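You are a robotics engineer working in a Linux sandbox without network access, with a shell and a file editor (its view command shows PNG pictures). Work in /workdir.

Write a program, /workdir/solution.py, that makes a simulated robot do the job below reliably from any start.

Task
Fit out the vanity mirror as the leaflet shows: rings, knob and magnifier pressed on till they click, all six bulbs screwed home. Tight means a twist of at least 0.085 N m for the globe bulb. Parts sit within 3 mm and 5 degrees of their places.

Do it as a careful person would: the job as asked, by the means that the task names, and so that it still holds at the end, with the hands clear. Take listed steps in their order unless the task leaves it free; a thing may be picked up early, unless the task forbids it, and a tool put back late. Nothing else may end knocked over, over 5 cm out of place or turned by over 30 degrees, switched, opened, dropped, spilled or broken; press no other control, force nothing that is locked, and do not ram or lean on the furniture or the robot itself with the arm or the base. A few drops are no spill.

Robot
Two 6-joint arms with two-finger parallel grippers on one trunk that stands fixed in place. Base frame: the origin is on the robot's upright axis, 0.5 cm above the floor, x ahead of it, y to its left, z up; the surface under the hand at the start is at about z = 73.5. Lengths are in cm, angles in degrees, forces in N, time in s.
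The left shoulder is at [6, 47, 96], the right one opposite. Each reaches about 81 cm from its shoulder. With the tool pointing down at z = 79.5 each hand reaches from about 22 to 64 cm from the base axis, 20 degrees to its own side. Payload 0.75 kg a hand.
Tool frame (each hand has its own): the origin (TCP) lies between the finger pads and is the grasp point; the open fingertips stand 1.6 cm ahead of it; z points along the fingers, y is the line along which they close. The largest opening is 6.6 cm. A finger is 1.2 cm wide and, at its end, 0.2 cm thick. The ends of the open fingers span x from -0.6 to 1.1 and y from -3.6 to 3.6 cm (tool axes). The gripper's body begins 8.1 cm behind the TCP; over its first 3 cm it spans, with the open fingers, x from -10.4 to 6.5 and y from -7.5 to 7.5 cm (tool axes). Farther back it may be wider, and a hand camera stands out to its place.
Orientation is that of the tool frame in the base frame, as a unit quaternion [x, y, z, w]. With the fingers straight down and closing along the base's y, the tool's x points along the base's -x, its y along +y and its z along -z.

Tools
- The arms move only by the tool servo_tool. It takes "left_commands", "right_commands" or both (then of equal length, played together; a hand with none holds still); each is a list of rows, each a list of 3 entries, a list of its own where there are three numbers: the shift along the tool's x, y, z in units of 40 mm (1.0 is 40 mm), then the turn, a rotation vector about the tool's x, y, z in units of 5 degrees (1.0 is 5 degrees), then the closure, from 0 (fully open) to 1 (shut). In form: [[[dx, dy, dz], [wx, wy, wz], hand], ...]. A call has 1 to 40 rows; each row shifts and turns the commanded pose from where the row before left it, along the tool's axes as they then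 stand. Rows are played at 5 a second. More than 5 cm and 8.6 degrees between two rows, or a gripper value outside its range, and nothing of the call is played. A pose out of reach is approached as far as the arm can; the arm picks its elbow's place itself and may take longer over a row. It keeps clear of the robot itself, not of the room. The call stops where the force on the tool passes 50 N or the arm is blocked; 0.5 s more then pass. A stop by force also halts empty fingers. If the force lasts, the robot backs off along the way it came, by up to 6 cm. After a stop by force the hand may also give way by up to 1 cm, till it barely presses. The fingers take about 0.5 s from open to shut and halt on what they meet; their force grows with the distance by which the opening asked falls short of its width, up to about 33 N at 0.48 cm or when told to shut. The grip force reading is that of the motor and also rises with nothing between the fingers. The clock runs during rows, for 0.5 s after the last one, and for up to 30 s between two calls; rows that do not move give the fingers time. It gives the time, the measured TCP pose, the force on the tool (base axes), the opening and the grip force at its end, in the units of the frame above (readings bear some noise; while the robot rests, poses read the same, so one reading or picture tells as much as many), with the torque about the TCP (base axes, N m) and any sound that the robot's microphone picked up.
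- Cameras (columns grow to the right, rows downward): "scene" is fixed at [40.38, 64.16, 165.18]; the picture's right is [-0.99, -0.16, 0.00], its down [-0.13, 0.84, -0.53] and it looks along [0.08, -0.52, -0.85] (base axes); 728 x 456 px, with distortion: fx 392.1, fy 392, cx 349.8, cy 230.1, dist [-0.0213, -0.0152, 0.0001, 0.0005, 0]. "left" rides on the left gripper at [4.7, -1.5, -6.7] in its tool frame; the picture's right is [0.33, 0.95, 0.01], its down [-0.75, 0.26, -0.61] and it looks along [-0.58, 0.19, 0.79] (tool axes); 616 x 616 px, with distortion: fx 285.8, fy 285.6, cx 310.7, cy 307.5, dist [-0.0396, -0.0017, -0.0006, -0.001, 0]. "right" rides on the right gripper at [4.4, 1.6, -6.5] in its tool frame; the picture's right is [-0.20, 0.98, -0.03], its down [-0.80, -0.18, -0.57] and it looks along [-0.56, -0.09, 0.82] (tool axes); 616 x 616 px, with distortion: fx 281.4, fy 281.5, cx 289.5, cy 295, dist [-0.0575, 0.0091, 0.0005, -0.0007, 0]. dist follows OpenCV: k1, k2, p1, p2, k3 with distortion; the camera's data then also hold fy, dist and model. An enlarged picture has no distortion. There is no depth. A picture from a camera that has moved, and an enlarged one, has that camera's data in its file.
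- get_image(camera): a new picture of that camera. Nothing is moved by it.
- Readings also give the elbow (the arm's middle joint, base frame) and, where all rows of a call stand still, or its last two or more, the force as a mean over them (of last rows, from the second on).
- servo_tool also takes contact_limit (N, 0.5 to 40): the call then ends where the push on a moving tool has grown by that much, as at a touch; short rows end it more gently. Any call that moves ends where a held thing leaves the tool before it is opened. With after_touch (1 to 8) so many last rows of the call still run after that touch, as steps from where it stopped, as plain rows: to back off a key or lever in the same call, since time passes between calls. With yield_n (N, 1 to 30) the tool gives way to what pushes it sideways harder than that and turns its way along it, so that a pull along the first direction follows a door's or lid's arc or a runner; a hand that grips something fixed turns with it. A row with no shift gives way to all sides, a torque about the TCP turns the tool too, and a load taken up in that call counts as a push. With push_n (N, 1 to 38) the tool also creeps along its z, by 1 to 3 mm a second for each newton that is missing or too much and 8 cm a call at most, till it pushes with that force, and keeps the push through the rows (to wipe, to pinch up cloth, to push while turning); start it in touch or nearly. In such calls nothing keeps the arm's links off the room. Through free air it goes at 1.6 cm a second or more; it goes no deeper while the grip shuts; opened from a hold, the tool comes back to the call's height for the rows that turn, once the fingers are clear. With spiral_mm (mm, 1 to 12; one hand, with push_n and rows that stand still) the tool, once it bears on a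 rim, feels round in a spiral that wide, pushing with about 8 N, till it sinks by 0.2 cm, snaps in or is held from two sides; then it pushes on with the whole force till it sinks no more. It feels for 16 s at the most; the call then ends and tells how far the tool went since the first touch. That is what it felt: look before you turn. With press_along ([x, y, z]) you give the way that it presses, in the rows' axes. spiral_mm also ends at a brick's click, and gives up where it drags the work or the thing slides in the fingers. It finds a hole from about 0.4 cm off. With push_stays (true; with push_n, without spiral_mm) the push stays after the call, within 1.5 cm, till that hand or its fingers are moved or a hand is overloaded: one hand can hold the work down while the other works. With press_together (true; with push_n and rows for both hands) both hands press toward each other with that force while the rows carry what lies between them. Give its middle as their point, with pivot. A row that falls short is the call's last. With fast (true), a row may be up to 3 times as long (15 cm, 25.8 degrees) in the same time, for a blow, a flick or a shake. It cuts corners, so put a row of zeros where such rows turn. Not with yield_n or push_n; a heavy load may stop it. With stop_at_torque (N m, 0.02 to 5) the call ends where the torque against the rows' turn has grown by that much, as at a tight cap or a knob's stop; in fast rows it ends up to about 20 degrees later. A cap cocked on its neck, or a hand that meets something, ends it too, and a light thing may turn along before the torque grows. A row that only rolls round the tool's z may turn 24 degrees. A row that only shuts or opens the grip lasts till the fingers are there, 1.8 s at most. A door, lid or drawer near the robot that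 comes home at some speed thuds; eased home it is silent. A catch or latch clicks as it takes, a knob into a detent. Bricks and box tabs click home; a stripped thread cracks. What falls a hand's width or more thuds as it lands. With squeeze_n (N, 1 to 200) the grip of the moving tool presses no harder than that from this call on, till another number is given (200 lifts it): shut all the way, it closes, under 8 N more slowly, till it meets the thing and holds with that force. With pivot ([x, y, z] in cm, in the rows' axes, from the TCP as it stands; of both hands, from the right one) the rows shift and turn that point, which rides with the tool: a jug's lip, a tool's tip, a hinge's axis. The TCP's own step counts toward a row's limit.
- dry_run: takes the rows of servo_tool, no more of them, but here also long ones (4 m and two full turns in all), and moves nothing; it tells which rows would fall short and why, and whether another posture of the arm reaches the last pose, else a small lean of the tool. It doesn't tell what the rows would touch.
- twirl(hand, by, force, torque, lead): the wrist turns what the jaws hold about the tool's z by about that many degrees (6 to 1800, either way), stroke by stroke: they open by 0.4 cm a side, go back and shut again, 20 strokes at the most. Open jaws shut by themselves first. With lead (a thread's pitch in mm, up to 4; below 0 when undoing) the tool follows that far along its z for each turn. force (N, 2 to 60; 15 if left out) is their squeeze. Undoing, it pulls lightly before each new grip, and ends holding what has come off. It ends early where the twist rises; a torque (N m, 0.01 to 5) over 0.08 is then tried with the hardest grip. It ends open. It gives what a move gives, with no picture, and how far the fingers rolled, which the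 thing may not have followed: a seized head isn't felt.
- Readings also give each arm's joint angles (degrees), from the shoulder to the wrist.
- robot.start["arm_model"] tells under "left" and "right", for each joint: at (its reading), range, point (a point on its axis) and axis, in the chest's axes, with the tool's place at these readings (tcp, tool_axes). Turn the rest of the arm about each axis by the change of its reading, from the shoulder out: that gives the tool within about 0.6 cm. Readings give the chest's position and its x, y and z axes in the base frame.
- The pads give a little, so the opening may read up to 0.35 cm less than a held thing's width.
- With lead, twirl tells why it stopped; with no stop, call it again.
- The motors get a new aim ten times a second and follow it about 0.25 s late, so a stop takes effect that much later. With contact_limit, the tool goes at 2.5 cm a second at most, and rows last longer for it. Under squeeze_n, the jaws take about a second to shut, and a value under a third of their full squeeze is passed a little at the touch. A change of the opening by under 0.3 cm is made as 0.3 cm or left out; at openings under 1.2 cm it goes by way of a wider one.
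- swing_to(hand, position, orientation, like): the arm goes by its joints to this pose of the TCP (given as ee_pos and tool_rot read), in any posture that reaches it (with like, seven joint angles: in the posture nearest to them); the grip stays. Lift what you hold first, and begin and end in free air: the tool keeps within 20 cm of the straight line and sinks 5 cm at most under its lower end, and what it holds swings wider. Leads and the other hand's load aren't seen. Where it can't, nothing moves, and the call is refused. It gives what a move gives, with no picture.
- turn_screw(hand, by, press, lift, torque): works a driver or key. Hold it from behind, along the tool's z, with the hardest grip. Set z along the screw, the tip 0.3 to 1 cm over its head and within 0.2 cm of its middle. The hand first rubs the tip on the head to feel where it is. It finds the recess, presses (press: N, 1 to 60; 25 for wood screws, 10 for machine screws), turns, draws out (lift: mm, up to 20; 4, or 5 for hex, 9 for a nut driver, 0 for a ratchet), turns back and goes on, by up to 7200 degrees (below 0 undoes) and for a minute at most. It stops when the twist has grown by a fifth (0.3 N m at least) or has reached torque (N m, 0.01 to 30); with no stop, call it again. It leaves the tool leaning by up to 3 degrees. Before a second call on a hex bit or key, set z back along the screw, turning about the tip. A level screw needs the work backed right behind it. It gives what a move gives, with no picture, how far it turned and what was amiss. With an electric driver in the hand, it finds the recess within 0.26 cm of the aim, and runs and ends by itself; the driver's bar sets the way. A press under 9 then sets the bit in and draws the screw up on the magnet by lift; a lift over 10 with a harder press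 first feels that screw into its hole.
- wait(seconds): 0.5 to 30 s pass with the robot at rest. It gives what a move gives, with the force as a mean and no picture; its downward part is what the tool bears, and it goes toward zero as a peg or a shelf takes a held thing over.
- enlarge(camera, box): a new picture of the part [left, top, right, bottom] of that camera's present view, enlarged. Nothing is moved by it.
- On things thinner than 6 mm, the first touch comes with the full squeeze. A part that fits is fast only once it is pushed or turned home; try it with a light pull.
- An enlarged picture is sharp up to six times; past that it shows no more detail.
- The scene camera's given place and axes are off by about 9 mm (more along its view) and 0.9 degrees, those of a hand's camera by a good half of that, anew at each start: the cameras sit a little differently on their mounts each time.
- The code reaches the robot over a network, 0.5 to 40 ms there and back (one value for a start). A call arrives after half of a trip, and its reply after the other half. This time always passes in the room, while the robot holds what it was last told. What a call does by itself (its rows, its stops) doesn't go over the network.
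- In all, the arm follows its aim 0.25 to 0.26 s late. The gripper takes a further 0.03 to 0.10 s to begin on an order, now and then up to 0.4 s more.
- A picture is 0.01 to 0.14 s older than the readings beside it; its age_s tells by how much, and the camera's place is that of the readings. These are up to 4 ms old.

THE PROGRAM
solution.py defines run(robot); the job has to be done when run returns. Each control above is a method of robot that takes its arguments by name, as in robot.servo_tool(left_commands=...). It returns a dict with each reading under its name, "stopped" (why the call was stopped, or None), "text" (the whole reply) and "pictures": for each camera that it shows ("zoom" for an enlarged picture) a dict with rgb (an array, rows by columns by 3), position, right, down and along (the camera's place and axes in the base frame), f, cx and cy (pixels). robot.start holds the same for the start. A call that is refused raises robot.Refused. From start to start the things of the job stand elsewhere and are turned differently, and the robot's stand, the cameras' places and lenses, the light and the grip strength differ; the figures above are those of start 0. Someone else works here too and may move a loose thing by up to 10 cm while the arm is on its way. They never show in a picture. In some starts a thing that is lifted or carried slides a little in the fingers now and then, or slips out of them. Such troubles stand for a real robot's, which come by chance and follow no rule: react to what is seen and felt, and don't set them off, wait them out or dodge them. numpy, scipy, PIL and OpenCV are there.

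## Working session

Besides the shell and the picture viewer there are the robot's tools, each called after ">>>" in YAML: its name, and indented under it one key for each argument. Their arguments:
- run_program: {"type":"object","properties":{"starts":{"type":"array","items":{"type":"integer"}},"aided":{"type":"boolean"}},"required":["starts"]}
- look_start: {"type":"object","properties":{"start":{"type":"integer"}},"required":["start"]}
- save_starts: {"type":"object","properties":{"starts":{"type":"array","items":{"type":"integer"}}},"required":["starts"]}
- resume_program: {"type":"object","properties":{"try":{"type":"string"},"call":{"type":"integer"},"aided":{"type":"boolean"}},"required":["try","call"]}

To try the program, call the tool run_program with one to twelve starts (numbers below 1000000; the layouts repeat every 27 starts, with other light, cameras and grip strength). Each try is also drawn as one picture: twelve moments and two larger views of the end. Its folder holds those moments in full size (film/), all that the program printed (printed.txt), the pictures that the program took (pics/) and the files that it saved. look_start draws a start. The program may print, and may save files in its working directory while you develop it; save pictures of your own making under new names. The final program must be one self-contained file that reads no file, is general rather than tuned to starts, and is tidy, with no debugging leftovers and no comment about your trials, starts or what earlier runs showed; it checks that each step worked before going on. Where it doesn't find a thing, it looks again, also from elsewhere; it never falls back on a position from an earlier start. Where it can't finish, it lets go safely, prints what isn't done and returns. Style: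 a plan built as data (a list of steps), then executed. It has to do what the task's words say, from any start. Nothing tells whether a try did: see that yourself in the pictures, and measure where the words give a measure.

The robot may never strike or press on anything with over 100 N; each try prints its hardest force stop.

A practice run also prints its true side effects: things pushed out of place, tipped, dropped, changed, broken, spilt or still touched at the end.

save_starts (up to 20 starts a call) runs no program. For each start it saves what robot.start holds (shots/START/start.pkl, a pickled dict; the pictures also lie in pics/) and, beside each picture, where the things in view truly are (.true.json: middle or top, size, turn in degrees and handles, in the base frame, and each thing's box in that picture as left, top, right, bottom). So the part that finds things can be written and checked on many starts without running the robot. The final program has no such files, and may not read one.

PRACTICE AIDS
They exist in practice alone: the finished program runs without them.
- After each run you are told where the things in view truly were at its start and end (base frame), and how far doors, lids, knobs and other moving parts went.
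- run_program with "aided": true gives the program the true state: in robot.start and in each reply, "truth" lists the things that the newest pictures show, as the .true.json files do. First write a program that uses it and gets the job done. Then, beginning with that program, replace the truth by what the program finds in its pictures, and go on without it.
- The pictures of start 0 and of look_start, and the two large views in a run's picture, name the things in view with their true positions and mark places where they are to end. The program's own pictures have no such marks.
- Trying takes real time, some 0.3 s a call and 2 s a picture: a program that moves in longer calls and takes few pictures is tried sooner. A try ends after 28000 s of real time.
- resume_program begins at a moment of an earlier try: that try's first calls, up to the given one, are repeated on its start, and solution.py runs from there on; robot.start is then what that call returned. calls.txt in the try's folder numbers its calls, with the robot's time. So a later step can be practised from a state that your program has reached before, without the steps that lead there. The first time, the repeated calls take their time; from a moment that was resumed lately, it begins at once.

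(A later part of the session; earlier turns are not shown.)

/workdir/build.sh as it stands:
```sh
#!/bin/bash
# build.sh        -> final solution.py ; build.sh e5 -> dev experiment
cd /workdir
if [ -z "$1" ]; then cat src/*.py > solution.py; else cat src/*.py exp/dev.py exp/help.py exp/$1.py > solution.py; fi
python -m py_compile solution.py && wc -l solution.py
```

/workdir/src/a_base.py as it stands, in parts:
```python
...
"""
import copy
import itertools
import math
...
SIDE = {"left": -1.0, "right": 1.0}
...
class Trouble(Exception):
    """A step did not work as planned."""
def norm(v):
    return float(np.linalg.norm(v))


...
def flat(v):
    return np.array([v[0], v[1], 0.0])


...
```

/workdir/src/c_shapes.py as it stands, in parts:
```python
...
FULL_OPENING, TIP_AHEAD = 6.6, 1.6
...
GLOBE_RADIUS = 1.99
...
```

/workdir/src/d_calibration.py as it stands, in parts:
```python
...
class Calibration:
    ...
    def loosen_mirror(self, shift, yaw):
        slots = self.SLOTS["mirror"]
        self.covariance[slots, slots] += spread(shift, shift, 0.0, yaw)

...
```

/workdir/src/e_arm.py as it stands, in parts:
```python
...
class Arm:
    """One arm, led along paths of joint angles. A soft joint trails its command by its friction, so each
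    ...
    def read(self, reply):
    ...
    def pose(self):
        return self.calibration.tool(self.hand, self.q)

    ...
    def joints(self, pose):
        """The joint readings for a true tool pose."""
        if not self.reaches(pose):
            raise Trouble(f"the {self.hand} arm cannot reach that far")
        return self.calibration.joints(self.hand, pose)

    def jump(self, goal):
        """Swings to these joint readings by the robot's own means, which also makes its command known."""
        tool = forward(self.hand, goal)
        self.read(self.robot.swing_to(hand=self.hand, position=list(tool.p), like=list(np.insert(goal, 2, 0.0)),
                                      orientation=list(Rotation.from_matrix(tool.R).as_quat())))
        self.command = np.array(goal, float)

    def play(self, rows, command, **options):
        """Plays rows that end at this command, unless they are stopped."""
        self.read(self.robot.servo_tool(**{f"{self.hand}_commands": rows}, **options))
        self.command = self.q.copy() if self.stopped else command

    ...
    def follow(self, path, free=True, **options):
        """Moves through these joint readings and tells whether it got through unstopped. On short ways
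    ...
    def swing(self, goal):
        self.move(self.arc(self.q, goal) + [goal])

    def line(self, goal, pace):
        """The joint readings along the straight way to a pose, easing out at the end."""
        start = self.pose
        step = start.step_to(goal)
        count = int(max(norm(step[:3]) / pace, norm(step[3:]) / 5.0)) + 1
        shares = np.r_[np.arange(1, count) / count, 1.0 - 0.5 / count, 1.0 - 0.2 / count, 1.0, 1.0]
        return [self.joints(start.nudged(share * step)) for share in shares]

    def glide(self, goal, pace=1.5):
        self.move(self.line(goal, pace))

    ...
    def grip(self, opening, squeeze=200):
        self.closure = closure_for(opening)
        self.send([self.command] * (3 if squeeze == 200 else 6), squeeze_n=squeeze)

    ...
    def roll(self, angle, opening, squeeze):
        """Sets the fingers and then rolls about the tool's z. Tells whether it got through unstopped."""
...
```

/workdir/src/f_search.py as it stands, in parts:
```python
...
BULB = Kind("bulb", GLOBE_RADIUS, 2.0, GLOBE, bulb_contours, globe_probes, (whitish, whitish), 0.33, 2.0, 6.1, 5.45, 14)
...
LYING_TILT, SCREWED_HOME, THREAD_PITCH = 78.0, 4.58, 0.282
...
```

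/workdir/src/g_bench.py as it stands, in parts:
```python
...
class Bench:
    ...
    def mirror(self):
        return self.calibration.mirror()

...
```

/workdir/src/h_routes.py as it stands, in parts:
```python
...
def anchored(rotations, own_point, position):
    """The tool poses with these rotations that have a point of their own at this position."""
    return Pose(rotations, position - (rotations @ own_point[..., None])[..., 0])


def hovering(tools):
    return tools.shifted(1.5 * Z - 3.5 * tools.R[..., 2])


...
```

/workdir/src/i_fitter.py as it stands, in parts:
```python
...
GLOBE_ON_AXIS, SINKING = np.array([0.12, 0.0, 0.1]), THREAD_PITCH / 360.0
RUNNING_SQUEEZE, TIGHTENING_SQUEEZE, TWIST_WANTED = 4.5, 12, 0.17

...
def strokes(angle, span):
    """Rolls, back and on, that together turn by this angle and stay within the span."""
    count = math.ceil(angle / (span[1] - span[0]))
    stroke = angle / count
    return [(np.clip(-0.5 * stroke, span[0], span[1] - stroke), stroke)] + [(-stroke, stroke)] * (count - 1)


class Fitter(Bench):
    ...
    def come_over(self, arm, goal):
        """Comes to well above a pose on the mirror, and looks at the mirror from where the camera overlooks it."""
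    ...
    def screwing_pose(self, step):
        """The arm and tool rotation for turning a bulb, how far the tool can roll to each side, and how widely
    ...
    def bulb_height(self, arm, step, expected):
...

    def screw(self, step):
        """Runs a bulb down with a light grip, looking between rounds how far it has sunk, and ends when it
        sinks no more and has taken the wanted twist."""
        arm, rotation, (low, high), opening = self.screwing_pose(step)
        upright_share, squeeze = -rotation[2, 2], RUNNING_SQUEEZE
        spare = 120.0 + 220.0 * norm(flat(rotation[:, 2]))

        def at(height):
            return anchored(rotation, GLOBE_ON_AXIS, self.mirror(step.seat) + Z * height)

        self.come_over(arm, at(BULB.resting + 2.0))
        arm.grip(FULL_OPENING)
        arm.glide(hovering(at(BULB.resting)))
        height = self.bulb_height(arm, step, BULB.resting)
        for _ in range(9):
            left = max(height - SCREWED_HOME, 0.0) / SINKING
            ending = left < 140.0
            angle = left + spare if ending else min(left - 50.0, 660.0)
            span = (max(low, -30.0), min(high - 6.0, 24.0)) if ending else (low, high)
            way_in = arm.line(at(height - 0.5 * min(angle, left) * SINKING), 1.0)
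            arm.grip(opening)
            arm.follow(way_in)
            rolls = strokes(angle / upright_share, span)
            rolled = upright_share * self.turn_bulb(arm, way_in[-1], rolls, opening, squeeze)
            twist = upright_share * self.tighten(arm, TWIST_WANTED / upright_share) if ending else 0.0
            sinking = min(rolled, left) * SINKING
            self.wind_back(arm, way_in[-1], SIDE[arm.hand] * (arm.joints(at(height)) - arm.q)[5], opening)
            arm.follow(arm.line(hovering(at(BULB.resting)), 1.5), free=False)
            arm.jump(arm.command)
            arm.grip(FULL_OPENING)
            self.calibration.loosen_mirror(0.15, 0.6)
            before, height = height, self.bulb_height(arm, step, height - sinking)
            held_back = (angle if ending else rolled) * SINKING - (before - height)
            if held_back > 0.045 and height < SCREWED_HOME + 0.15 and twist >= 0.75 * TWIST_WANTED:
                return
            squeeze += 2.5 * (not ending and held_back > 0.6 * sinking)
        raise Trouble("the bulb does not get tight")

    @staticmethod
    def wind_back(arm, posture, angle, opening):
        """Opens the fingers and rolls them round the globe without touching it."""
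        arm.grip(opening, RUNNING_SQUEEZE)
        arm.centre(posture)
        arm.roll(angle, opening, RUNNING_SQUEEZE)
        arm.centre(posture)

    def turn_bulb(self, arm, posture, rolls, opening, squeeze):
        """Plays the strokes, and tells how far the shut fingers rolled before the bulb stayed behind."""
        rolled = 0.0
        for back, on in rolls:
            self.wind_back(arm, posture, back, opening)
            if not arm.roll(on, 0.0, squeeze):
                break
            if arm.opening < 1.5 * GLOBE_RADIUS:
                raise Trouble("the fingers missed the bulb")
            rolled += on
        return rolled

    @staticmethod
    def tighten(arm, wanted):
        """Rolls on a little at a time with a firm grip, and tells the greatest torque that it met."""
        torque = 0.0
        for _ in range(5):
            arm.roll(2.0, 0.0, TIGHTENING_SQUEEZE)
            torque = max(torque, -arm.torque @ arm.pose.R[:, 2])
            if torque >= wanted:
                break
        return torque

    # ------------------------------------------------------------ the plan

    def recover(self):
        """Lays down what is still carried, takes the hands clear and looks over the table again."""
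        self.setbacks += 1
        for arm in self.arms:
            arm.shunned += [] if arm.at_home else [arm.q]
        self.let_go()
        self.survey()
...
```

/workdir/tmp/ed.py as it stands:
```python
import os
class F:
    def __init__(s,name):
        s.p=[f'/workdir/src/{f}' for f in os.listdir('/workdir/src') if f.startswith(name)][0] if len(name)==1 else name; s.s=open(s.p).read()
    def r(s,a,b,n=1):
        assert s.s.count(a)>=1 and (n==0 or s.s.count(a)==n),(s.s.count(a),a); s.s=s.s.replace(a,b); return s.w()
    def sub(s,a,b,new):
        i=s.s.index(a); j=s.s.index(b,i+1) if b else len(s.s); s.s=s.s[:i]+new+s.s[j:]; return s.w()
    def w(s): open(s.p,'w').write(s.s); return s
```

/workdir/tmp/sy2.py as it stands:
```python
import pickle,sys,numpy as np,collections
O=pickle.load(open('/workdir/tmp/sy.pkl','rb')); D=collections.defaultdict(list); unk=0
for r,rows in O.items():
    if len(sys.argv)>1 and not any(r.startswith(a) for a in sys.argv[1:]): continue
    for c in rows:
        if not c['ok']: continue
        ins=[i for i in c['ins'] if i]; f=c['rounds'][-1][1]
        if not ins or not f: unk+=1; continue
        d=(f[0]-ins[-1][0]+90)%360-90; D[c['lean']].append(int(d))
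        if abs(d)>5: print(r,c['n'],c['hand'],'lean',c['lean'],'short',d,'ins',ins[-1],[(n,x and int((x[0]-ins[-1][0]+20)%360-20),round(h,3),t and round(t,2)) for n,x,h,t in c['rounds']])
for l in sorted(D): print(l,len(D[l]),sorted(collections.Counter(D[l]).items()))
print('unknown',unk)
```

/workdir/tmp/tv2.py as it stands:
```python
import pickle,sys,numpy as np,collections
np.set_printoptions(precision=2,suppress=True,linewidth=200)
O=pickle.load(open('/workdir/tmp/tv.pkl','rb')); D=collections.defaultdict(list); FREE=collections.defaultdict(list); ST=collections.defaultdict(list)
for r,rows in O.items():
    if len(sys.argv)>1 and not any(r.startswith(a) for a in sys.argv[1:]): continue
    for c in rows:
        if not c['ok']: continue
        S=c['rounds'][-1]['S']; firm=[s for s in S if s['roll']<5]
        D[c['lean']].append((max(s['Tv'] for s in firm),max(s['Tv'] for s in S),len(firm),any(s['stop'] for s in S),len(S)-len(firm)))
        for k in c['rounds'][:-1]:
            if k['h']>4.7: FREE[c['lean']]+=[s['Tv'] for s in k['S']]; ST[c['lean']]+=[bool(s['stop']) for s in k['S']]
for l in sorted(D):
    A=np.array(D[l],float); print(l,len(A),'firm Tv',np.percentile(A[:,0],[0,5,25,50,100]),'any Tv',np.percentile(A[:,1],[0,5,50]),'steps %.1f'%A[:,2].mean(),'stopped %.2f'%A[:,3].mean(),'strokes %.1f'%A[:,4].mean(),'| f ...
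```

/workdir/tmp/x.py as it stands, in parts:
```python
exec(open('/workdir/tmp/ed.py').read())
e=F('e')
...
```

```bash
cd /workdir && cat runs/067_start570/printed.txt; grep -n -i -B3 -A3 "refus" runs/067_start570/calls.txt | cut -c1-160 | head -60; grep -n "jump(" src/*.py
```

```text
Setback: it found no way there; nothing moved
Setback: it found no way there; nothing moved
Setback: a hand is still full
Setback: it found no way there; nothing moved
Setback: a hand is still full
The mirror is fitted out.
src/e_arm.py:95:    def jump(self, goal):
src/e_arm.py:224:            self.jump(self.q)
src/g_bench.py:208:            arm.jump(HOME)
src/i_fitter.py:55:        arm.jump(arm.command)
src/i_fitter.py:381:            arm.jump(arm.command)
```

```bash
cd /workdir
python - <<'EOF'
exec(open('/workdir/tmp/ed.py').read())
F('a').r("import copy\n","import contextlib\nimport copy\n")
F('e').r('''    def play(self, rows, command, **options):''','''    def restate_command(self):
        """Takes out the drift that many rows leave in the command, unless the robot declines the swing."""
        with contextlib.suppress(self.robot.Refused):
            self.jump(self.command)

    def play(self, rows, command, **options):''')
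f=F('i')
f.r("arm.jump(arm.command)","arm.restate_command()",2)
f.r("RUNNING_SQUEEZE, TIGHTENING_SQUEEZE, TWIST_WANTED = 4.5, 12, 0.17","RUNNING_SQUEEZE, TIGHTENING_SQUEEZES, TWIST_WANTED = 4.5, (12, 12, 12, 15, 15, 18), 0.21")
f.sub("    def screw(self, step):","    @staticmethod\n    def wind_back",'''    def screw(self, step):
        """Runs a bulb down with a light grip, looking between rounds how far it has sunk. Near the end it owes the
        rest of the way and some more, in which the pads slip; then the bulb has to take the wanted twist."""
        arm, rotation, (low, high), opening = self.screwing_pose(step)
        upright_share, squeeze = -rotation[2, 2], RUNNING_SQUEEZE
        spare, owed = 120.0 + 220.0 * norm(flat(rotation[:, 2])), np.inf

        def at(height):
            return anchored(rotation, GLOBE_ON_AXIS, self.mirror(step.seat) + Z * height)

        self.come_over(arm, at(BULB.resting + 2.0))
        arm.grip(FULL_OPENING)
        arm.glide(hovering(at(BULB.resting)))
        height = self.bulb_height(arm, step, BULB.resting)
        for _ in range(16):
            left = max(height - SCREWED_HOME, 0.0) / SINKING
            ending = left < 140.0
            owed = min(owed, left + spare) if ending else np.inf
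            angle = owed if ending else min(left - 50.0, 660.0)
            span = (max(low, -30.0), min(high - 6.0, 24.0)) if ending else (low, high)
            way_in = arm.line(at(height - 0.5 * min(angle, left) * SINKING), 1.0)
            arm.grip(opening)
            arm.follow(way_in)
            rolls = strokes(angle / upright_share, span)
            rolled = upright_share * self.turn_bulb(arm, way_in[-1], rolls, opening, squeeze)
            owed, sinking = owed - rolled, min(rolled, left) * SINKING
            run_down = owed < 20.0
            twist = self.tighten(arm, self.mirror(step.seat)) if run_down else 0.0
            self.wind_back(arm, way_in[-1], SIDE[arm.hand] * (arm.joints(at(height)) - arm.q)[5], opening)
            arm.follow(arm.line(hovering(at(BULB.resting)), 1.5), free=False)
            arm.restate_command()
            arm.grip(FULL_OPENING)
            self.calibration.loosen_mirror(0.15, 0.6)
            before, height = height, self.bulb_height(arm, step, height - sinking)
            if height < SCREWED_HOME + 0.15 and twist >= 0.8 * TWIST_WANTED:
                return
            if run_down or not ending and before - height < 0.4 * sinking:
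                squeeze, owed = min(squeeze + 2.5, TIGHTENING_SQUEEZES[0]), np.inf
        raise Trouble("the bulb does not get tight")

''')
f.sub("    def turn_bulb(self","    # ------------------------------------------------------------ the plan",'''    def turn_bulb(self, arm, posture, rolls, opening, squeeze):
        """Plays the strokes till one is stopped, and tells how far the shut fingers rolled."""
        rolled = 0.0
        for back, on in rolls:
            self.wind_back(arm, posture, back, opening)
            start = arm.q
            if not arm.roll(on, 0.0, squeeze):
                return rolled + abs(arm.q - start)[5]
            if arm.opening < 1.5 * GLOBE_RADIUS:
                raise Trouble("the fingers missed the bulb")
            rolled += on
        return rolled

    @staticmethod
    def tighten(arm, socket):
        """Rolls on a little at a time with a firm grip, and tells the greatest twist about the socket's axis."""
        twist = 0.0
        for squeeze in TIGHTENING_SQUEEZES:
            arm.roll(2.0, 0.0, squeeze)
            twist = max(twist, (arm.torque + np.cross(arm.pose.p - socket, arm.force) / 100.0)[2])
            if twist >= TWIST_WANTED:
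                break
        return twist

''')
EOF
awk 'length>120' src/*.py; ./build.sh empty
```

```text
2302 solution.py
```

>>> run_program:
  starts: [615,570,642,624,636,617,622,616,628,626,643,669]
  aided: true

```text
start 615: the program ran to its end; ended at 2464 s after 1374 calls; force stops 0; side effects: none; picture: runs/070_start615/film.png
truly, at the start (base frame, cm): vanity mirror middle [50.9, -2.1, 75.8], turned -8.0 degrees; trim ring middle [30.8, -22.7, 74.4], turned 22.0 degrees; trim ring middle [45.2, -36.7, 74.4], turned 76.0 degrees; trim ring middle [61.4, -27.3, 74.4], turned 29.0 degrees; trim ring middle [51.5, -42.6, 74.4], turned 95.0 degrees; trim ring middle [67.7, -35.6, 74.4], turned -56.0 degrees; trim ring middle [34.8, -39.8, 74.4], turned 6.0 degrees; globe bulb middle [62.8, 31.7, 75.4], turned 69.0 degrees; globe bulb middle [35.6, 32.9, 75.4], turned -23.0 degrees; globe bulb middle [64.4, 20.4, 75.4], turned 53.0 degrees; globe bulb middle [59.0, 16.6, 75.3], turned -84.0 degrees; globe bulb middle [56.7, 40.2, 75.4], turned -87.0 degrees; globe bulb middle [31.7, 20.4, 75.4], turned 92.0 degrees; dimmer knob middle [40.1, -27.8, 74.6], turned -58.0 degrees; magnifying mirror middle [55.3, -26.7, 74.5], turned 105.0 degrees; bulb rack middle [49.0, 25.8, 74.8], turned -96.0 degrees
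truly, at the end (base frame, cm): vanity mirror middle [49.9, -1.7, 75.8], turned -10.0 degrees; trim ring middle [61.4, -3.2, 77.0], turned -120.0 degrees; trim ring middle [37.1, -7.6, 77.0], turned -77.0 degrees; trim ring middle [59.9, -11.6, 77.0], turned 43.0 degrees; trim ring middle [62.8, 5.1, 77.0], turned 96.0 degrees; trim ring middle [40.0, 9.1, 77.0], turned -22.0 degrees; trim ring middle [38.5, 0.7, 77.0], turned -86.0 degrees; globe bulb middle [38.5, 0.7, 79.6], turned 105.0 degrees; globe bulb middle [62.8, 5.1, 79.6], turned 45.0 degrees; globe bulb middle [40.0, 9.1, 79.6], turned -16.0 degrees; globe bulb middle [37.1, -7.6, 79.6], turned 89.0 degrees; globe bulb middle [59.9, -11.6, 79.6], turned 178.0 degrees; globe bulb middle [61.4, -3.2, 79.6], turned 76.0 degrees; dimmer knob middle [52.1, -12.3, 77.2], turned -140.0 degrees; magnifying mirror middle [44.7, -11.0, 77.1], turned 119.0 degrees; bulb rack middle [49.0, 25.8, 74.8], turned -96.0 degrees
Setback: the knob is no longer where it was
Setback: the magnifier is no longer where it was
The mirror is fitted out.
calls 1374 pics 199 t 2464 cpu 86

start 570: the program ran to its end; ended at 1900 s after 1095 calls; force stops 0; side effects: none; picture: runs/070_start570/film.png
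truly, at the start (base frame, cm): vanity mirror middle [48.3, -8.1, 76.1], turned -97.0 degrees; trim ring middle [40.7, -26.0, 74.6], turned 63.0 degrees; trim ring middle [32.6, -28.9, 74.6], turned -176.0 degrees; trim ring middle [56.5, -27.7, 74.6], turned -94.0 degrees; trim ring middle [39.5, -46.1, 74.6], turned -30.0 degrees; trim ring middle [66.0, -24.1, 74.6], turned -138.0 degrees; trim ring middle [63.3, -34.0, 74.6], turned -143.0 degrees; globe bulb middle [68.7, 9.6, 75.6], turned 170.0 degrees; globe bulb middle [75.6, 21.7, 75.6], turned -152.0 degrees; globe bulb middle [45.8, 36.4, 75.6], turned -74.0 degrees; globe bulb middle [34.7, 22.9, 75.6], turned 66.0 degrees; globe bulb middle [40.3, 11.9, 75.6], turned -101.0 degrees; globe bulb middle [63.2, 14.9, 75.6], turned 166.0 degrees; dimmer knob middle [58.9, -36.0, 74.8], turned -62.0 degrees; magnifying mirror middle [56.2, -43.2, 74.7], turned -129.0 degrees; bulb rack middle [52.1, 20.9, 75.0], turned -94.0 degrees
truly, at the end (base frame, cm): vanity mirror middle [46.9, -7.7, 76.1], turned -97.0 degrees; trim ring middle [54.4, -20.3, 77.2], turned 65.0 degrees; trim ring middle [48.7, 3.8, 77.2], turned 77.0 degrees; trim ring middle [37.6, -18.3, 77.2], turned 57.0 degrees; trim ring middle [57.1, 2.8, 77.2], turned 149.0 degrees; trim ring middle [40.3, 4.8, 77.2], turned -157.0 degrees; trim ring middle [46.0, -19.3, 77.2], turned -65.0 degrees; globe bulb middle [54.4, -20.3, 79.8], turned -140.0 degrees; globe bulb middle [40.3, 4.8, 79.8], turned -14.0 degrees; globe bulb middle [37.6, -18.3, 79.8], turned 49.0 degrees; globe bulb middle [46.0, -19.3, 79.8], turned -161.0 degrees; globe bulb middle [57.1, 2.8, 79.8], turned 78.0 degrees; globe bulb middle [48.7, 3.8, 79.8],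 turned -17.0 degrees; dimmer knob middle [36.5, -10.5, 77.4], turned 147.0 degrees; magnifying mirror middle [37.3, -3.0, 77.3], turned 171.0 degrees; bulb rack middle [52.0, 20.9, 75.0], turned -94.0 degrees
The mirror is fitted out.
calls 1095 pics 163 t 1900 cpu 64

start 642: the program ran to its end; ended at 2261 s after 1246 calls; force stops 0; side effects: none; picture: runs/070_start642/film.png
truly, at the start (base frame, cm): vanity mirror middle [50.9, -2.1, 75.8], turned -8.0 degrees; trim ring middle [30.8, -22.7, 74.4], turned 22.0 degrees; trim ring middle [45.2, -36.7, 74.4], turned 76.0 degrees; trim ring middle [61.4, -27.3, 74.4], turned 29.0 degrees; trim ring middle [51.5, -42.6, 74.4], turned 95.0 degrees; trim ring middle [67.7, -35.6, 74.4], turned -56.0 degrees; trim ring middle [34.8, -39.8, 74.4], turned 6.0 degrees; globe bulb middle [62.9, 31.7, 75.4], turned 69.0 degrees; globe bulb middle [35.6, 32.9, 75.4], turned -23.0 degrees; globe bulb middle [64.5, 20.3, 75.3], turned 53.0 degrees; globe bulb middle [58.4, 16.6, 75.4], turned -84.0 degrees; globe bulb middle [56.5, 40.2, 75.3], turned -87.0 degrees; globe bulb middle [32.0, 20.4, 75.4], turned 92.0 degrees; dimmer knob middle [40.1, -27.8, 74.6], turned -58.0 degrees; magnifying mirror middle [55.3, -26.7, 74.5], turned 105.0 degrees; bulb rack middle [49.0, 25.8, 74.8], turned -96.0 degrees
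truly, at the end (base frame, cm): vanity mirror middle [50.7, -2.2, 75.8], turned -11.0 degrees; trim ring middle [62.2, -3.9, 77.0], turned -108.0 degrees; trim ring middle [37.8, -7.8, 77.0], turned 133.0 degrees; trim ring middle [60.5, -12.3, 77.0], turned 41.0 degrees; trim ring middle [63.8, 4.4, 77.0], turned 63.0 degrees; trim ring middle [41.0, 8.8, 77.0], turned -26.0 degrees; trim ring middle [39.4, 0.5, 77.0], turned -72.0 degrees; globe bulb middle [39.4, 0.5, 79.6], turned 105.0 degrees; globe bulb middle [63.8, 4.4, 79.6], turned 46.0 degrees; globe bulb middle [41.0, 8.8, 79.6], turned 106.0 degrees; globe bulb middle [37.8, -7.8, 79.6], turned 88.0 degrees; globe bulb middle [60.5, -12.3, 79.6], turned 163.0 degrees; globe bulb middle [62.2, -3.9, 79.6], turned 131.0 degrees; dimmer knob middle [52.7, -12.8, 77.2], turned 106.0 degrees; magnifying mirror middle [45.3, -11.4, 77.1], turned 133.0 degrees; bulb rack middle [49.0, 25.8, 74.8], turned -96.0 degrees
The mirror is fitted out.
calls 1246 pics 156 t 2261 cpu 60

start 624: the program ran to its end; ended at 2091 s after 1169 calls; force stops 0; side effects: none; picture: runs/070_start624/film.png
truly, at the start (base frame, cm): vanity mirror middle [48.3, -8.1, 76.1], turned -97.0 degrees; trim ring middle [40.7, -26.0, 74.6], turned 63.0 degrees; trim ring middle [32.6, -28.9, 74.6], turned -176.0 degrees; trim ring middle [56.5, -27.7, 74.6], turned -94.0 degrees; trim ring middle [39.5, -46.1, 74.6], turned -30.0 degrees; trim ring middle [66.0, -24.1, 74.6], turned -138.0 degrees; trim ring middle [63.3, -34.0, 74.6], turned -143.0 degrees; globe bulb middle [68.7, 9.5, 75.6], turned 170.0 degrees; globe bulb middle [75.6, 21.7, 75.6], turned -152.0 degrees; globe bulb middle [45.7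, 36.4, 75.6], turned -74.0 degrees; globe bulb middle [34.6, 23.0, 75.6], turned 66.0 degrees; globe bulb middle [40.3, 11.9, 75.6], turned -101.0 degrees; globe bulb middle [63.2, 14.9, 75.6], turned 166.0 degrees; dimmer knob middle [58.9, -36.0, 74.8], turned -62.0 degrees; magnifying mirror middle [56.2, -43.2, 74.7], turned -129.0 degrees; bulb rack middle [52.1, 20.9, 75.0], turned -94.0 degrees
truly, at the end (base frame, cm): vanity mirror middle [46.0, -8.2, 76.1], turned -94.0 degrees; trim ring middle [54.2, -20.4, 77.2], turned 50.0 degrees; trim ring middle [47.3, 3.4, 77.2], turned 68.0 degrees; trim ring middle [37.3, -19.2, 77.2], turned 60.0 degrees; trim ring middle [55.8, 2.8, 77.2], turned 168.0 degrees; trim ring middle [38.8, 3.9, 77.2], turned -119.0 degrees; trim ring middle [45.8, -19.8, 77.2], turned -51.0 degrees; globe bulb middle [45.8, -19.8, 79.8], turned -140.0 degrees; globe bulb middle [38.8, 3.9, 79.8], turned -12.0 degrees; globe bulb middle [37.3, -19.2, 79.8], turned 51.0 degrees; globe bulb middle [54.2, -20.4, 79.8], turned -147.0 degrees; globe bulb middle [55.8, 2.8, 79.8], turned 20.0 degrees; globe bulb middle [47.3, 3.4, 79.8], turned -10.0 degrees; dimmer knob middle [35.8, -11.5, 77.4], turned -3.0 degrees; magnifying mirror middle [36.3, -4.0, 77.3], turned -156.0 degrees; bulb rack middle [52.0, 21.0, 75.0], turned -94.0 degrees
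Setback: the knob is no longer where it was
Setback: the left arm cannot reach that far
The mirror is fitted out.
calls 1169 pics 196 t 2091 cpu 89

start 636: the program ran to its end; ended at 2065 s after 1158 calls; force stops 0; side effects: none; picture: runs/070_start636/film.png
truly, at the start (base frame, cm): vanity mirror middle [47.4, -6.7, 75.4], turned 176.0 degrees; trim ring middle [39.9, -32.4, 74.0], turned -167.0 degrees; trim ring middle [45.8, -28.8, 74.0], turned -120.0 degrees; trim ring middle [62.5, -29.6, 74.0], turned -7.0 degrees; trim ring middle [38.1, -38.0, 74.0], turned -120.0 degrees; trim ring middle [54.0, -27.6, 74.0], turned -108.0 degrees; trim ring middle [54.7, -35.3, 74.0], turned 46.0 degrees; globe bulb middle [39.0, 12.5, 74.8], turned -104.0 degrees; globe bulb middle [50.9, 14.2, 74.9], turned -133.0 degrees; globe bulb middle [30.1, 21.2, 74.9], turned -131.0 degrees; globe bulb middle [39.3, 20.3, 75.4], turned 64.0 degrees; globe bulb middle [44.1, 41.4, 74.8], turned -137.0 degrees; globe bulb middle [66.5, 34.6, 74.9], turned 130.0 degrees; dimmer knob middle [30.2, -29.4, 74.2], turned 162.0 degrees; magnifying mirror middle [46.1, -38.8, 74.1], turned -13.0 degrees; bulb rack middle [47.3, 27.5, 74.4], turned -93.0 degrees
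truly, at the end (base frame, cm): vanity mirror middle [44.9, -6.9, 75.4], turned 171.0 degrees; trim ring middle [55.0, -17.5, 76.6], turned -37.0 degrees; trim ring middle [56.3, -9.1, 76.6], turned 87.0 degrees; trim ring middle [33.3, -5.6, 76.6], turned -54.0 degrees; trim ring middle [34.6, 2.8, 76.6], turned 100.0 degrees; trim ring middle [32.0, -14.0, 76.6], turned -159.0 degrees; trim ring middle [57.5, -0.7, 76.6], turned -56.0 degrees; globe bulb middle [33.3, -5.6, 79.2], turned -46.0 degrees; globe bulb middle [55.0, -17.5, 79.2], turned -101.0 degrees; globe bulb middle [34.6, 2.8, 79.2], turned -28.0 degrees; globe bulb middle [56.3, -9.1, 79.2], turned 72.0 degrees; dimmer knob middle [42.4, 3.6, 76.8], turned 41.0 degrees; magnifying mirror middle [49.8, 2.5, 76.7], turned 178.0 degrees; bulb rack middle [47.3, 27.5, 74.4], turned -93.0 degrees
Setback: the ring is no longer where it was
The mirror is fitted out.
calls 1158 pics 175 t 2065 cpu 82

start 617: the program ran to its end; ended at 2629 s after 1471 calls; force stops 0; side effects: none; picture: runs/070_start617/film.png
truly, at the start (base frame, cm): vanity mirror middle [48.3, 4.7, 75.7], turned -179.0 degrees; trim ring middle [65.6, -25.0, 74.2], turned 138.0 degrees; trim ring middle [50.1, -40.7, 74.2], turned -125.0 degrees; trim ring middle [52.1, -19.8, 74.2], turned 132.0 degrees; trim ring middle [43.5, -22.6, 74.2], turned -7.0 degrees; trim ring middle [71.0, -18.8, 74.2], turned 18.0 degrees; trim ring middle [60.6, -33.0, 74.2], turned 46.0 degrees; globe bulb middle [62.2, 26.0, 75.1], turned 55.0 degrees; globe bulb middle [45.3, 36.5, 76.5], turned 36.0 degrees; globe bulb middle [31.8, 31.7, 75.2], turned -97.0 degrees; globe bulb middle [44.5, 25.8, 77.3],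 turned 160.0 degrees; globe bulb middle [35.8, 37.8, 75.2], turned 149.0 degrees; globe bulb middle [62.7, 35.0, 75.1], turned 32.0 degrees; dimmer knob middle [46.2, -32.4, 74.4], turned -95.0 degrees; magnifying mirror middle [57.8, -25.4, 74.3], turned -33.0 degrees; bulb rack middle [44.8, 29.2, 74.6], turned -94.0 degrees
truly, at the end (base frame, cm): vanity mirror middle [48.0, 3.7, 75.7], turned 175.0 degrees; trim ring middle [36.4, 4.1, 76.8], turned -123.0 degrees; trim ring middle [58.7, -6.3, 76.8], turned 51.0 degrees; trim ring middle [60.2, 10.6, 76.8], turned -76.0 degrees; trim ring middle [59.5, 2.2, 76.8], turned -43.0 degrees; trim ring middle [37.1, 12.6, 76.8], turned 27.0 degrees; trim ring middle [35.6, -4.3, 76.8], turned -110.0 degrees; globe bulb middle [35.6, -4.3, 79.5], turned 87.0 degrees; globe bulb middle [37.1, 12.6, 79.5], turned 15.0 degrees; globe bulb middle [60.2, 10.6, 79.5], turned 28.0 degrees; globe bulb middle [59.5, 2.2, 79.5], turned -68.0 degrees; globe bulb middle [58.7, -6.3, 79.5], turned 54.0 degrees; globe bulb middle [36.4, 4.1, 79.5], turned 88.0 degrees; dimmer knob middle [44.8, 14.0, 77.1], turned -100.0 degrees; magnifying mirror middle [52.3, 13.3, 76.9], turned -9.0 degrees; bulb rack middle [44.8, 29.2, 74.6], turned -94.0 degrees
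Setback: the magnifier is no longer where it was
Setback: the ring is no longer where it was
The mirror is fitted out.
calls 1471 pics 214 t 2629 cpu 89

start 622: the program ran to its end; ended at 2126 s after 1205 calls; force stops 0; side effects: none; picture: runs/070_start622/film.png
truly, at the start (base frame, cm): 
truly, at the end (base frame, cm): 
Setback: the ring sits badly in the fingers
The mirror is fitted out.
calls 1205 pics 205 t 2126 cpu 74

start 616: the program ran to its end; ended at 1981 s after 1111 calls; force stops 0; side effects: none; picture: runs/070_start616/film.png
truly, at the start (base frame, cm): vanity mirror middle [43.3, -4.1, 75.7], turned -179.0 degrees; trim ring middle [48.5, -21.4, 74.3], turned 25.0 degrees; trim ring middle [35.5, -44.3, 74.3], turned -169.0 degrees; trim ring middle [66.1, -16.2, 74.3], turned -170.0 degrees; trim ring middle [58.5, -39.7, 74.3], turned 5.0 degrees; trim ring middle [43.6, -31.4, 74.3], turned -151.0 degrees; trim ring middle [32.1, -32.3, 74.3], turned 69.0 degrees; globe bulb middle [64.0, 34.2, 75.2], turned 40.0 degrees; globe bulb middle [64.2, 23.0, 75.2], turned 24.0 degrees; globe bulb middle [50.4, 36.4, 75.2], turned -62.0 degrees; globe bulb middle [36.7, 35.4, 75.1], turned 130.0 degrees; globe bulb middle [64.1, -5.3, 75.2], turned -162.0 degrees; globe bulb middle [63.2, 10.3, 75.1], turned 73.0 degrees; dimmer knob middle [39.5, -24.8, 74.5], turned 47.0 degrees; magnifying mirror middle [54.9, -29.5, 74.4], turned -165.0 degrees; bulb rack middle [46.0, 24.2, 74.7], turned -89.0 degrees
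truly, at the end (base frame, cm): vanity mirror middle [43.9, -4.8, 75.7], turned -178.0 degrees; trim ring middle [32.6, -14.2, 76.9], turned -22.0 degrees; trim ring middle [55.2, 3.6, 76.9], turned -4.0 degrees; trim ring middle [32.0, 2.8, 76.9], turned -79.0 degrees; trim ring middle [55.8, -13.4, 76.9], turned 97.0 degrees; trim ring middle [55.5, -4.9, 76.9], turned 100.0 degrees; trim ring middle [32.3, -5.7, 76.9], turned -124.0 degrees; globe bulb middle [55.2, 3.6, 79.5], turned 19.0 degrees; globe bulb middle [32.3, -5.7, 79.5], turned 92.0 degrees; globe bulb middle [32.6, -14.2, 79.5], turned -12.0 degrees; globe bulb middle [55.5, -4.9, 79.5], turned 42.0 degrees; globe bulb middle [55.8, -13.4, 79.5], turned -164.0 degrees; globe bulb middle [32.0, 2.8, 79.5], turned 88.0 degrees; dimmer knob middle [39.5, 5.0, 77.1], turned -64.0 degrees; magnifying mirror middle [47.0, 5.3, 77.0], turned 151.0 degrees; bulb rack middle [46.0, 24.2, 74.7], turned -89.0 degrees
The mirror is fitted out.
calls 1111 pics 162 t 1981 cpu 58

start 628: the program ran to its end; ended at 2108 s after 1270 calls; force stops 0; side effects: none; picture: runs/070_start628/film.png
truly, at the start (base frame, cm): 
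truly, at the end (base frame, cm): 
Setback: the ring is no longer where it was
Setback: the fingers missed the ring
Setback: the right arm cannot reach that far
Setback: no ring lies where it can be taken
Setback: the ring is no longer where it was
Setback: no ring lies where it can be taken
Setback: no ring lies where it can be taken
Not done: ring, bulb.
calls 1270 pics 278 t 2108 cpu 121

start 626: the program ran to its end; ended at 3754 s after 2741 calls; force stops 0; side effects: none; picture: runs/070_start626/film.png
truly, at the start (base frame, cm): vanity mirror middle [43.3, 13.4, 77.0], turned 5.0 degrees; trim ring middle [56.1, -9.0, 75.5], turned 125.0 degrees; trim ring middle [49.4, -20.0, 75.5], turned -72.0 degrees; trim ring middle [43.6, -22.4, 75.5], turned 108.0 degrees; trim ring middle [39.5, -15.9, 75.5], turned -101.0 degrees; trim ring middle [56.8, -17.2, 75.5], turned 20.0 degrees; trim ring middle [62.6, -28.1, 75.5], turned 81.0 degrees; globe bulb middle [27.5, 37.1, 76.5], turned -155.0 degrees; globe bulb middle [29.1, 53.5, 76.4], turned 122.0 degrees; globe bulb middle [66.7, 38.1, 76.5], turned -132.0 degrees; globe bulb middle [37.0, 31.0, 76.5], turned -103.0 degrees; globe bulb middle [44.6, 53.4, 76.5], turned -49.0 degrees; globe bulb middle [64.8, 32.6, 76.4], turned 173.0 degrees; dimmer knob middle [46.6, -28.7, 75.7], turned -113.0 degrees; magnifying mirror middle [40.8, -4.6, 75.6], turned -50.0 degrees; bulb rack middle [42.6, 39.6, 75.9], turned -89.0 degrees
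truly, at the end (base frame, cm): vanity mirror middle [43.3, 13.4, 77.0], turned 5.0 degrees; trim ring middle [56.1, -9.0, 75.5], turned 125.0 degrees; trim ring middle [49.4, -20.0, 75.5], turned -72.0 degrees; trim ring middle [43.6, -22.4, 75.5], turned 108.0 degrees; trim ring middle [39.5, -15.9, 75.5], turned -101.0 degrees; trim ring middle [56.8, -17.2, 75.5], turned 20.0 degrees; trim ring middle [62.6, -28.1, 75.5], turned 81.0 degrees; globe bulb middle [27.5, 37.1, 76.5], turned -155.0 degrees; globe bulb middle [29.1, 53.5, 76.4], turned 122.0 degrees; globe bulb middle [66.7, 38.1, 76.5], turned -132.0 degrees; globe bulb middle [37.0, 31.0, 76.5], turned -103.0 degrees; globe bulb middle [44.6, 53.4, 76.5], turned -49.0 degrees; globe bulb middle [64.8, 32.6, 76.4], turned 173.0 degrees; dimmer knob middle [46.6, -28.7, 75.7], turned -113.0 degrees; magnifying mirror middle [40.8, -4.6, 75.6], turned -50.0 degrees; bulb rack middle [42.6, 39.6, 75.9], turned -89.0 degrees
where it can be taken
Setback: no knob lies where it can be taken
Setback: no knob lies where it can be taken
Setback: no knob lies where it can be taken
Setback: no knob lies where it can be taken
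Setback: the magnifier is no longer where it was
Setback: no magnifier lies where it can be taken
Setback: no magnifier lies where it can be taken
Setback: no magnifier lies where it can be taken
Setback: no magnifier lies where it can be taken
Setback: no magnifier lies where it can be taken
Setback: no magnifier lies where it can be taken
Setback: the ring's place is out of reach
Setback: no ring lies where it can be taken
Setback: no ring lies where it can be taken
Setback: the ring is no longer where it was
Setback: no ring lies where it can be taken
Setback: no ring lies where it can be taken
Setback: no ring lies where it can be taken
Setback: the ring's place is out of reach
Setback: no ring lies where it can be taken
Setback: no ring lies where it can be taken
Setback: the ring is no longer where it was
Setback: the ring's place is out of reach
Setback: no ring lies where it can be taken
Setback: the ring is no longer where it was
Setback: the ring's place is out of reach
Setback: no ring lies where it can be taken
Setback: no ring lies where it can be taken
Setback: the fingers missed the ring
Setback: the ring is no longer where it was
Setback: no ring lies where it can be taken
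Setback: no ring lies where it can be taken
Setback: the fingers missed the ring
Setback: no ring lies where it can be taken
Setback: no ring lies where it can be taken
Setback: no ring lies where it can be taken
Setback: no ring lies where it can be taken
Setback: no ring lies where it can be taken
Setback: no ring lies where it can be taken
Setback: the ring is no longer where it was
Setback: no ring lies where it can be taken
Setback: no ring lies where it can be taken
Setback: no ring lies where it can be taken
Setback: no ring lies where it can be taken
Setback: no ring lies where it can be taken
Setback: no ring lies where it can be taken
Setback: the ring's place is out of reach
Setback: no ring lies where it can be taken
Setback: no ring lies where it can be taken
Setback: no ring lies where it can be taken
Setback: the ring is no longer where it was
Setback: no ring lies where it can be taken
Setback: no ring lies where it can be taken
Not done: knob, magnifier, ring, ring, ring, ring, ring, ring, bulb, bulb, bulb, bulb, bulb, bulb.
calls 2741 pics 1155 t 3754 cpu 606

start 643: the program ran to its end; ended at 2005 s after 1147 calls; force stops 1, the hardest at 59 N; side effects: none; picture: runs/070_start643/film.png
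truly, at the start (base frame, cm): vanity mirror middle [43.3, -4.1, 75.7], turned -179.0 degrees; trim ring middle [48.5, -21.4, 74.3], turned 25.0 degrees; trim ring middle [35.5, -44.3, 74.3], turned -169.0 degrees; trim ring middle [66.1, -16.2, 74.3], turned -170.0 degrees; trim ring middle [58.5, -39.7, 74.3], turned 5.0 degrees; trim ring middle [43.6, -31.4, 74.3], turned -151.0 degrees; trim ring middle [32.1, -32.4, 74.3], turned 69.0 degrees; globe bulb middle [63.9, 34.3, 75.1], turned 40.0 degrees; globe bulb middle [64.2, 23.0, 75.2], turned 24.0 degrees; globe bulb middle [50.4, 36.4, 75.2], turned -62.0 degrees; globe bulb middle [36.7, 35.4, 75.2], turned 130.0 degrees; globe bulb middle [64.2, -5.5, 75.1], turned -162.0 degrees; globe bulb middle [63.3, 10.2, 75.2], turned 73.0 degrees; dimmer knob middle [39.5, -24.8, 74.5], turned 47.0 degrees; magnifying mirror middle [54.9, -29.5, 74.4], turned -165.0 degrees; bulb rack middle [46.0, 24.2, 74.7], turned -89.0 degrees
truly, at the end (base frame, cm): vanity mirror middle [42.8, -4.5, 75.7], turned 178.0 degrees; trim ring middle [30.9, -13.1, 76.9], turned -10.0 degrees; trim ring middle [54.6, 3.2, 76.9], turned 2.0 degrees; trim ring middle [31.4, 3.9, 76.9], turned -83.0 degrees; trim ring middle [54.1, -13.8, 76.9], turned 94.0 degrees; trim ring middle [54.4, -5.3, 76.9], turned 114.0 degrees; trim ring middle [31.2, -4.6, 76.9], turned -122.0 degrees; globe bulb middle [54.6, 3.2, 79.5], turned -1.0 degrees; globe bulb middle [31.2, -4.6, 79.5], turned 88.0 degrees; globe bulb middle [30.9, -13.1, 79.5], turned -17.0 degrees; globe bulb middle [54.4, -5.3, 79.5], turned 60.0 degrees; globe bulb middle [54.1, -13.8, 79.5], turned -168.0 degrees; globe bulb middle [31.4, 3.9, 79.5], turned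 -18.0 degrees; dimmer knob middle [39.1, 5.6, 77.1], turned -136.0 degrees; magnifying mirror middle [46.6, 5.4, 77.0], turned 143.0 degrees; bulb rack middle [46.0, 24.2, 74.7], turned -89.0 degrees
The mirror is fitted out.
calls 1147 pics 168 t 2005 cpu 59

start 669: the program ran to its end; ended at 2317 s after 1283 calls; force stops 0; side effects: none; picture: runs/070_start669/film.png
truly, at the start (base frame, cm): vanity mirror middle [50.9, -2.1, 75.8], turned -8.0 degrees; trim ring middle [30.8, -22.7, 74.4], turned 22.0 degrees; trim ring middle [45.2, -36.7, 74.4], turned 76.0 degrees; trim ring middle [61.4, -27.3, 74.4], turned 29.0 degrees; trim ring middle [51.5, -42.6, 74.4], turned 95.0 degrees; trim ring middle [67.7, -35.6, 74.4], turned -56.0 degrees; trim ring middle [34.8, -39.8, 74.4], turned 6.0 degrees; globe bulb middle [63.2, 31.6, 75.4], turned 69.0 degrees; globe bulb middle [35.5, 32.6, 75.4], turned -23.0 degrees; globe bulb middle [64.7, 20.2, 75.4], turned 53.0 degrees; globe bulb middle [58.8, 16.8, 75.4], turned -86.0 degrees; globe bulb middle [56.4, 40.2, 75.3], turned -87.0 degrees; globe bulb middle [32.4, 20.4, 75.4], turned 92.0 degrees; dimmer knob middle [40.1, -27.8, 74.6], turned -58.0 degrees; magnifying mirror middle [55.3, -26.7, 74.5], turned 105.0 degrees; bulb rack middle [49.0, 25.8, 74.8], turned -96.0 degrees
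truly, at the end (base frame, cm): vanity mirror middle [47.7, -3.9, 75.8], turned -15.0 degrees; trim ring middle [59.0, -6.5, 77.0], turned -109.0 degrees; trim ring middle [34.4, -8.5, 77.0], turned 174.0 degrees; trim ring middle [56.7, -14.7, 77.0], turned 40.0 degrees; trim ring middle [61.2, 1.7, 77.0], turned 58.0 degrees; trim ring middle [38.9, 7.9, 77.0], turned -19.0 degrees; trim ring middle [36.6, -0.3, 77.0], turned -77.0 degrees; globe bulb middle [34.4, -8.5, 79.6], turned 90.0 degrees; globe bulb middle [61.2, 1.7, 79.6], turned 42.0 degrees; globe bulb middle [36.6, -0.3, 79.6], turned 75.0 degrees; globe bulb middle [38.9, 7.9, 79.6], turned -1.0 degrees; globe bulb middle [59.0, -6.5, 79.6], turned 127.0 degrees; globe bulb middle [56.7, -14.7, 79.6], turned 139.0 degrees; dimmer knob middle [48.9, -14.6, 77.2], turned -155.0 degrees; magnifying mirror middle [41.7, -12.6, 77.1], turned -125.0 degrees; bulb rack middle [48.8, 25.9, 74.8], turned -96.0 degrees
Setback: the left arm cannot reach that far
The mirror is fitted out.
calls 1283 pics 183 t 2317 cpu 70
```

```bash
cd /workdir; ls -la runs/070_*/log.pkl; python tmp/sy.py 070_start61 070_start57 070_start64 070_start63 070_start66 070_start622 070_start624 070_start628; python tmp/sy2.py 070;  python tmp/tv.py 070_start61 070_start57 070_start64 070_start63 070_start66 070_start622 070_start624 070_start628; python tmp/tv2.py 070; head -20 runs/070_start626/printed.txt
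```

```text
-rw-r--r-- 1 agent agent 31273977 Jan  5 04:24 runs/070_start570/log.pkl
-rw-r--r-- 1 agent agent 34477519 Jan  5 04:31 runs/070_start615/log.pkl
-rw-r--r-- 1 agent agent 30787141 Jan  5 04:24 runs/070_start616/log.pkl
-rw-r--r-- 1 agent agent 38137053 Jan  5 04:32 runs/070_start617/log.pkl
-rw-r--r-- 1 agent agent 38434141 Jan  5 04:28 runs/070_start622/log.pkl
-rw-r--r-- 1 agent agent 35451471 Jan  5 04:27 runs/070_start624/log.pkl
-rw-r--r-- 1 agent agent 82600704 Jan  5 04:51 runs/070_start626/log.pkl
-rw-r--r-- 1 agent agent 34818867 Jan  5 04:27 runs/070_start628/log.pkl
-rw-r--r-- 1 agent agent 33862647 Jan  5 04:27 runs/070_start636/log.pkl
-rw-r--r-- 1 agent agent 31115689 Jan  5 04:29 runs/070_start642/log.pkl
-rw-r--r-- 1 agent agent 31132055 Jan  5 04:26 runs/070_start643/log.pkl
-rw-r--r-- 1 agent agent 33859575 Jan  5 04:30 runs/070_start669/log.pkl
0 24 [(-5, 1), (-1, 4), (0, 15), (1, 4)]
8 6 [(-1, 1), (0, 3), (1, 2)]
15 7 [(-2, 1), (-1, 3), (0, 2), (1, 1)]
20 8 [(-1, 1), (0, 4), (1, 3)]
25 1 [(1, 1)]
30 5 [(-1, 2), (0, 2), (1, 1)]
35 1 [(0, 1)]
40 6 [(-2, 1), (-1, 1), (0, 3), (1, 1)]
unknown 7
0 29 firm Tv [0.21 0.24 0.28 0.34 0.47] any Tv [0.21 0.26 0.34] steps 1.7 stopped 0.10 strokes 3.6 | free 59 [-0.02 -0.01  0.03  0.08  0.1 ] stops 1
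8 7 firm Tv [0.29 0.29 0.32 0.36 0.61] any Tv [0.29 0.29 0.36] steps 1.9 stopped 0.29 strokes 2.4 | free 14 [-0.01 -0.01  0.03  0.06  0.06] stops 2
15 8 firm Tv [0.21 0.21 0.26 0.3  0.45] any Tv [0.21 0.21 0.3 ] steps 2.9 stopped 0.00 strokes 4.6 | free 25 [-0.08 -0.06  0.01  0.04  0.04] stops 1
20 8 firm Tv [0.25 0.25 0.26 0.31 0.7 ] any Tv [0.25 0.25 0.31] steps 2.0 stopped 0.00 strokes 4.4 | free 75 [-0.05 -0.03  0.02  0.07  0.08] stops 20
25 1 firm Tv [0.47 0.47 0.47 0.47 0.47] any Tv [0.47 0.47 0.47] steps 1.0 stopped 0.00 strokes 7.0 | free 12 [-0.07 -0.06  0.03  0.06  0.06] stops 1
30 5 firm Tv [0.22 0.25 0.36 0.36 0.47] any Tv [0.22 0.25 0.36] steps 1.8 stopped 0.40 strokes 3.8 | free 63 [-0.07 -0.01  0.03  0.09  0.14] stops 6
35 1 firm Tv [0.27 0.27 0.27 0.27 0.27] any Tv [0.27 0.27 0.27] steps 1.0 stopped 1.00 strokes 4.0 | free 17 [-0.01 -0.    0.05  0.08  0.08] stops 0
40 6 firm Tv [0.26 0.26 0.27 0.28 0.52] any Tv [0.26 0.26 0.28] steps 2.3 stopped 0.00 strokes 11.0 | free 101 [-0.07 -0.01  0.04  0.08  0.1 ] stops 4
Setback: no knob lies where it can be taken
Setback: no knob lies where it can be taken
Setback: no knob lies where it can be taken
Setback: no knob lies where it can be taken
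Setback: no knob lies where it can be taken
Setback: no knob lies where it can be taken
Setback: no knob lies where it can be taken
Setback: the magnifier is no longer where it was
Setback: no magnifier lies where it can be taken
Setback: no magnifier lies where it can be taken
Setback: no magnifier lies where it can be taken
Setback: no magnifier lies where it can be taken
Setback: no magnifier lies where it can be taken
Setback: no magnifier lies where it can be taken
Setback: the ring's place is out of reach
Setback: no ring lies where it can be taken
Setback: no ring lies where it can be taken
Setback: the ring is no longer where it was
Setback: no ring lies where it can be taken
Setback: no ring lies where it can be taken
```

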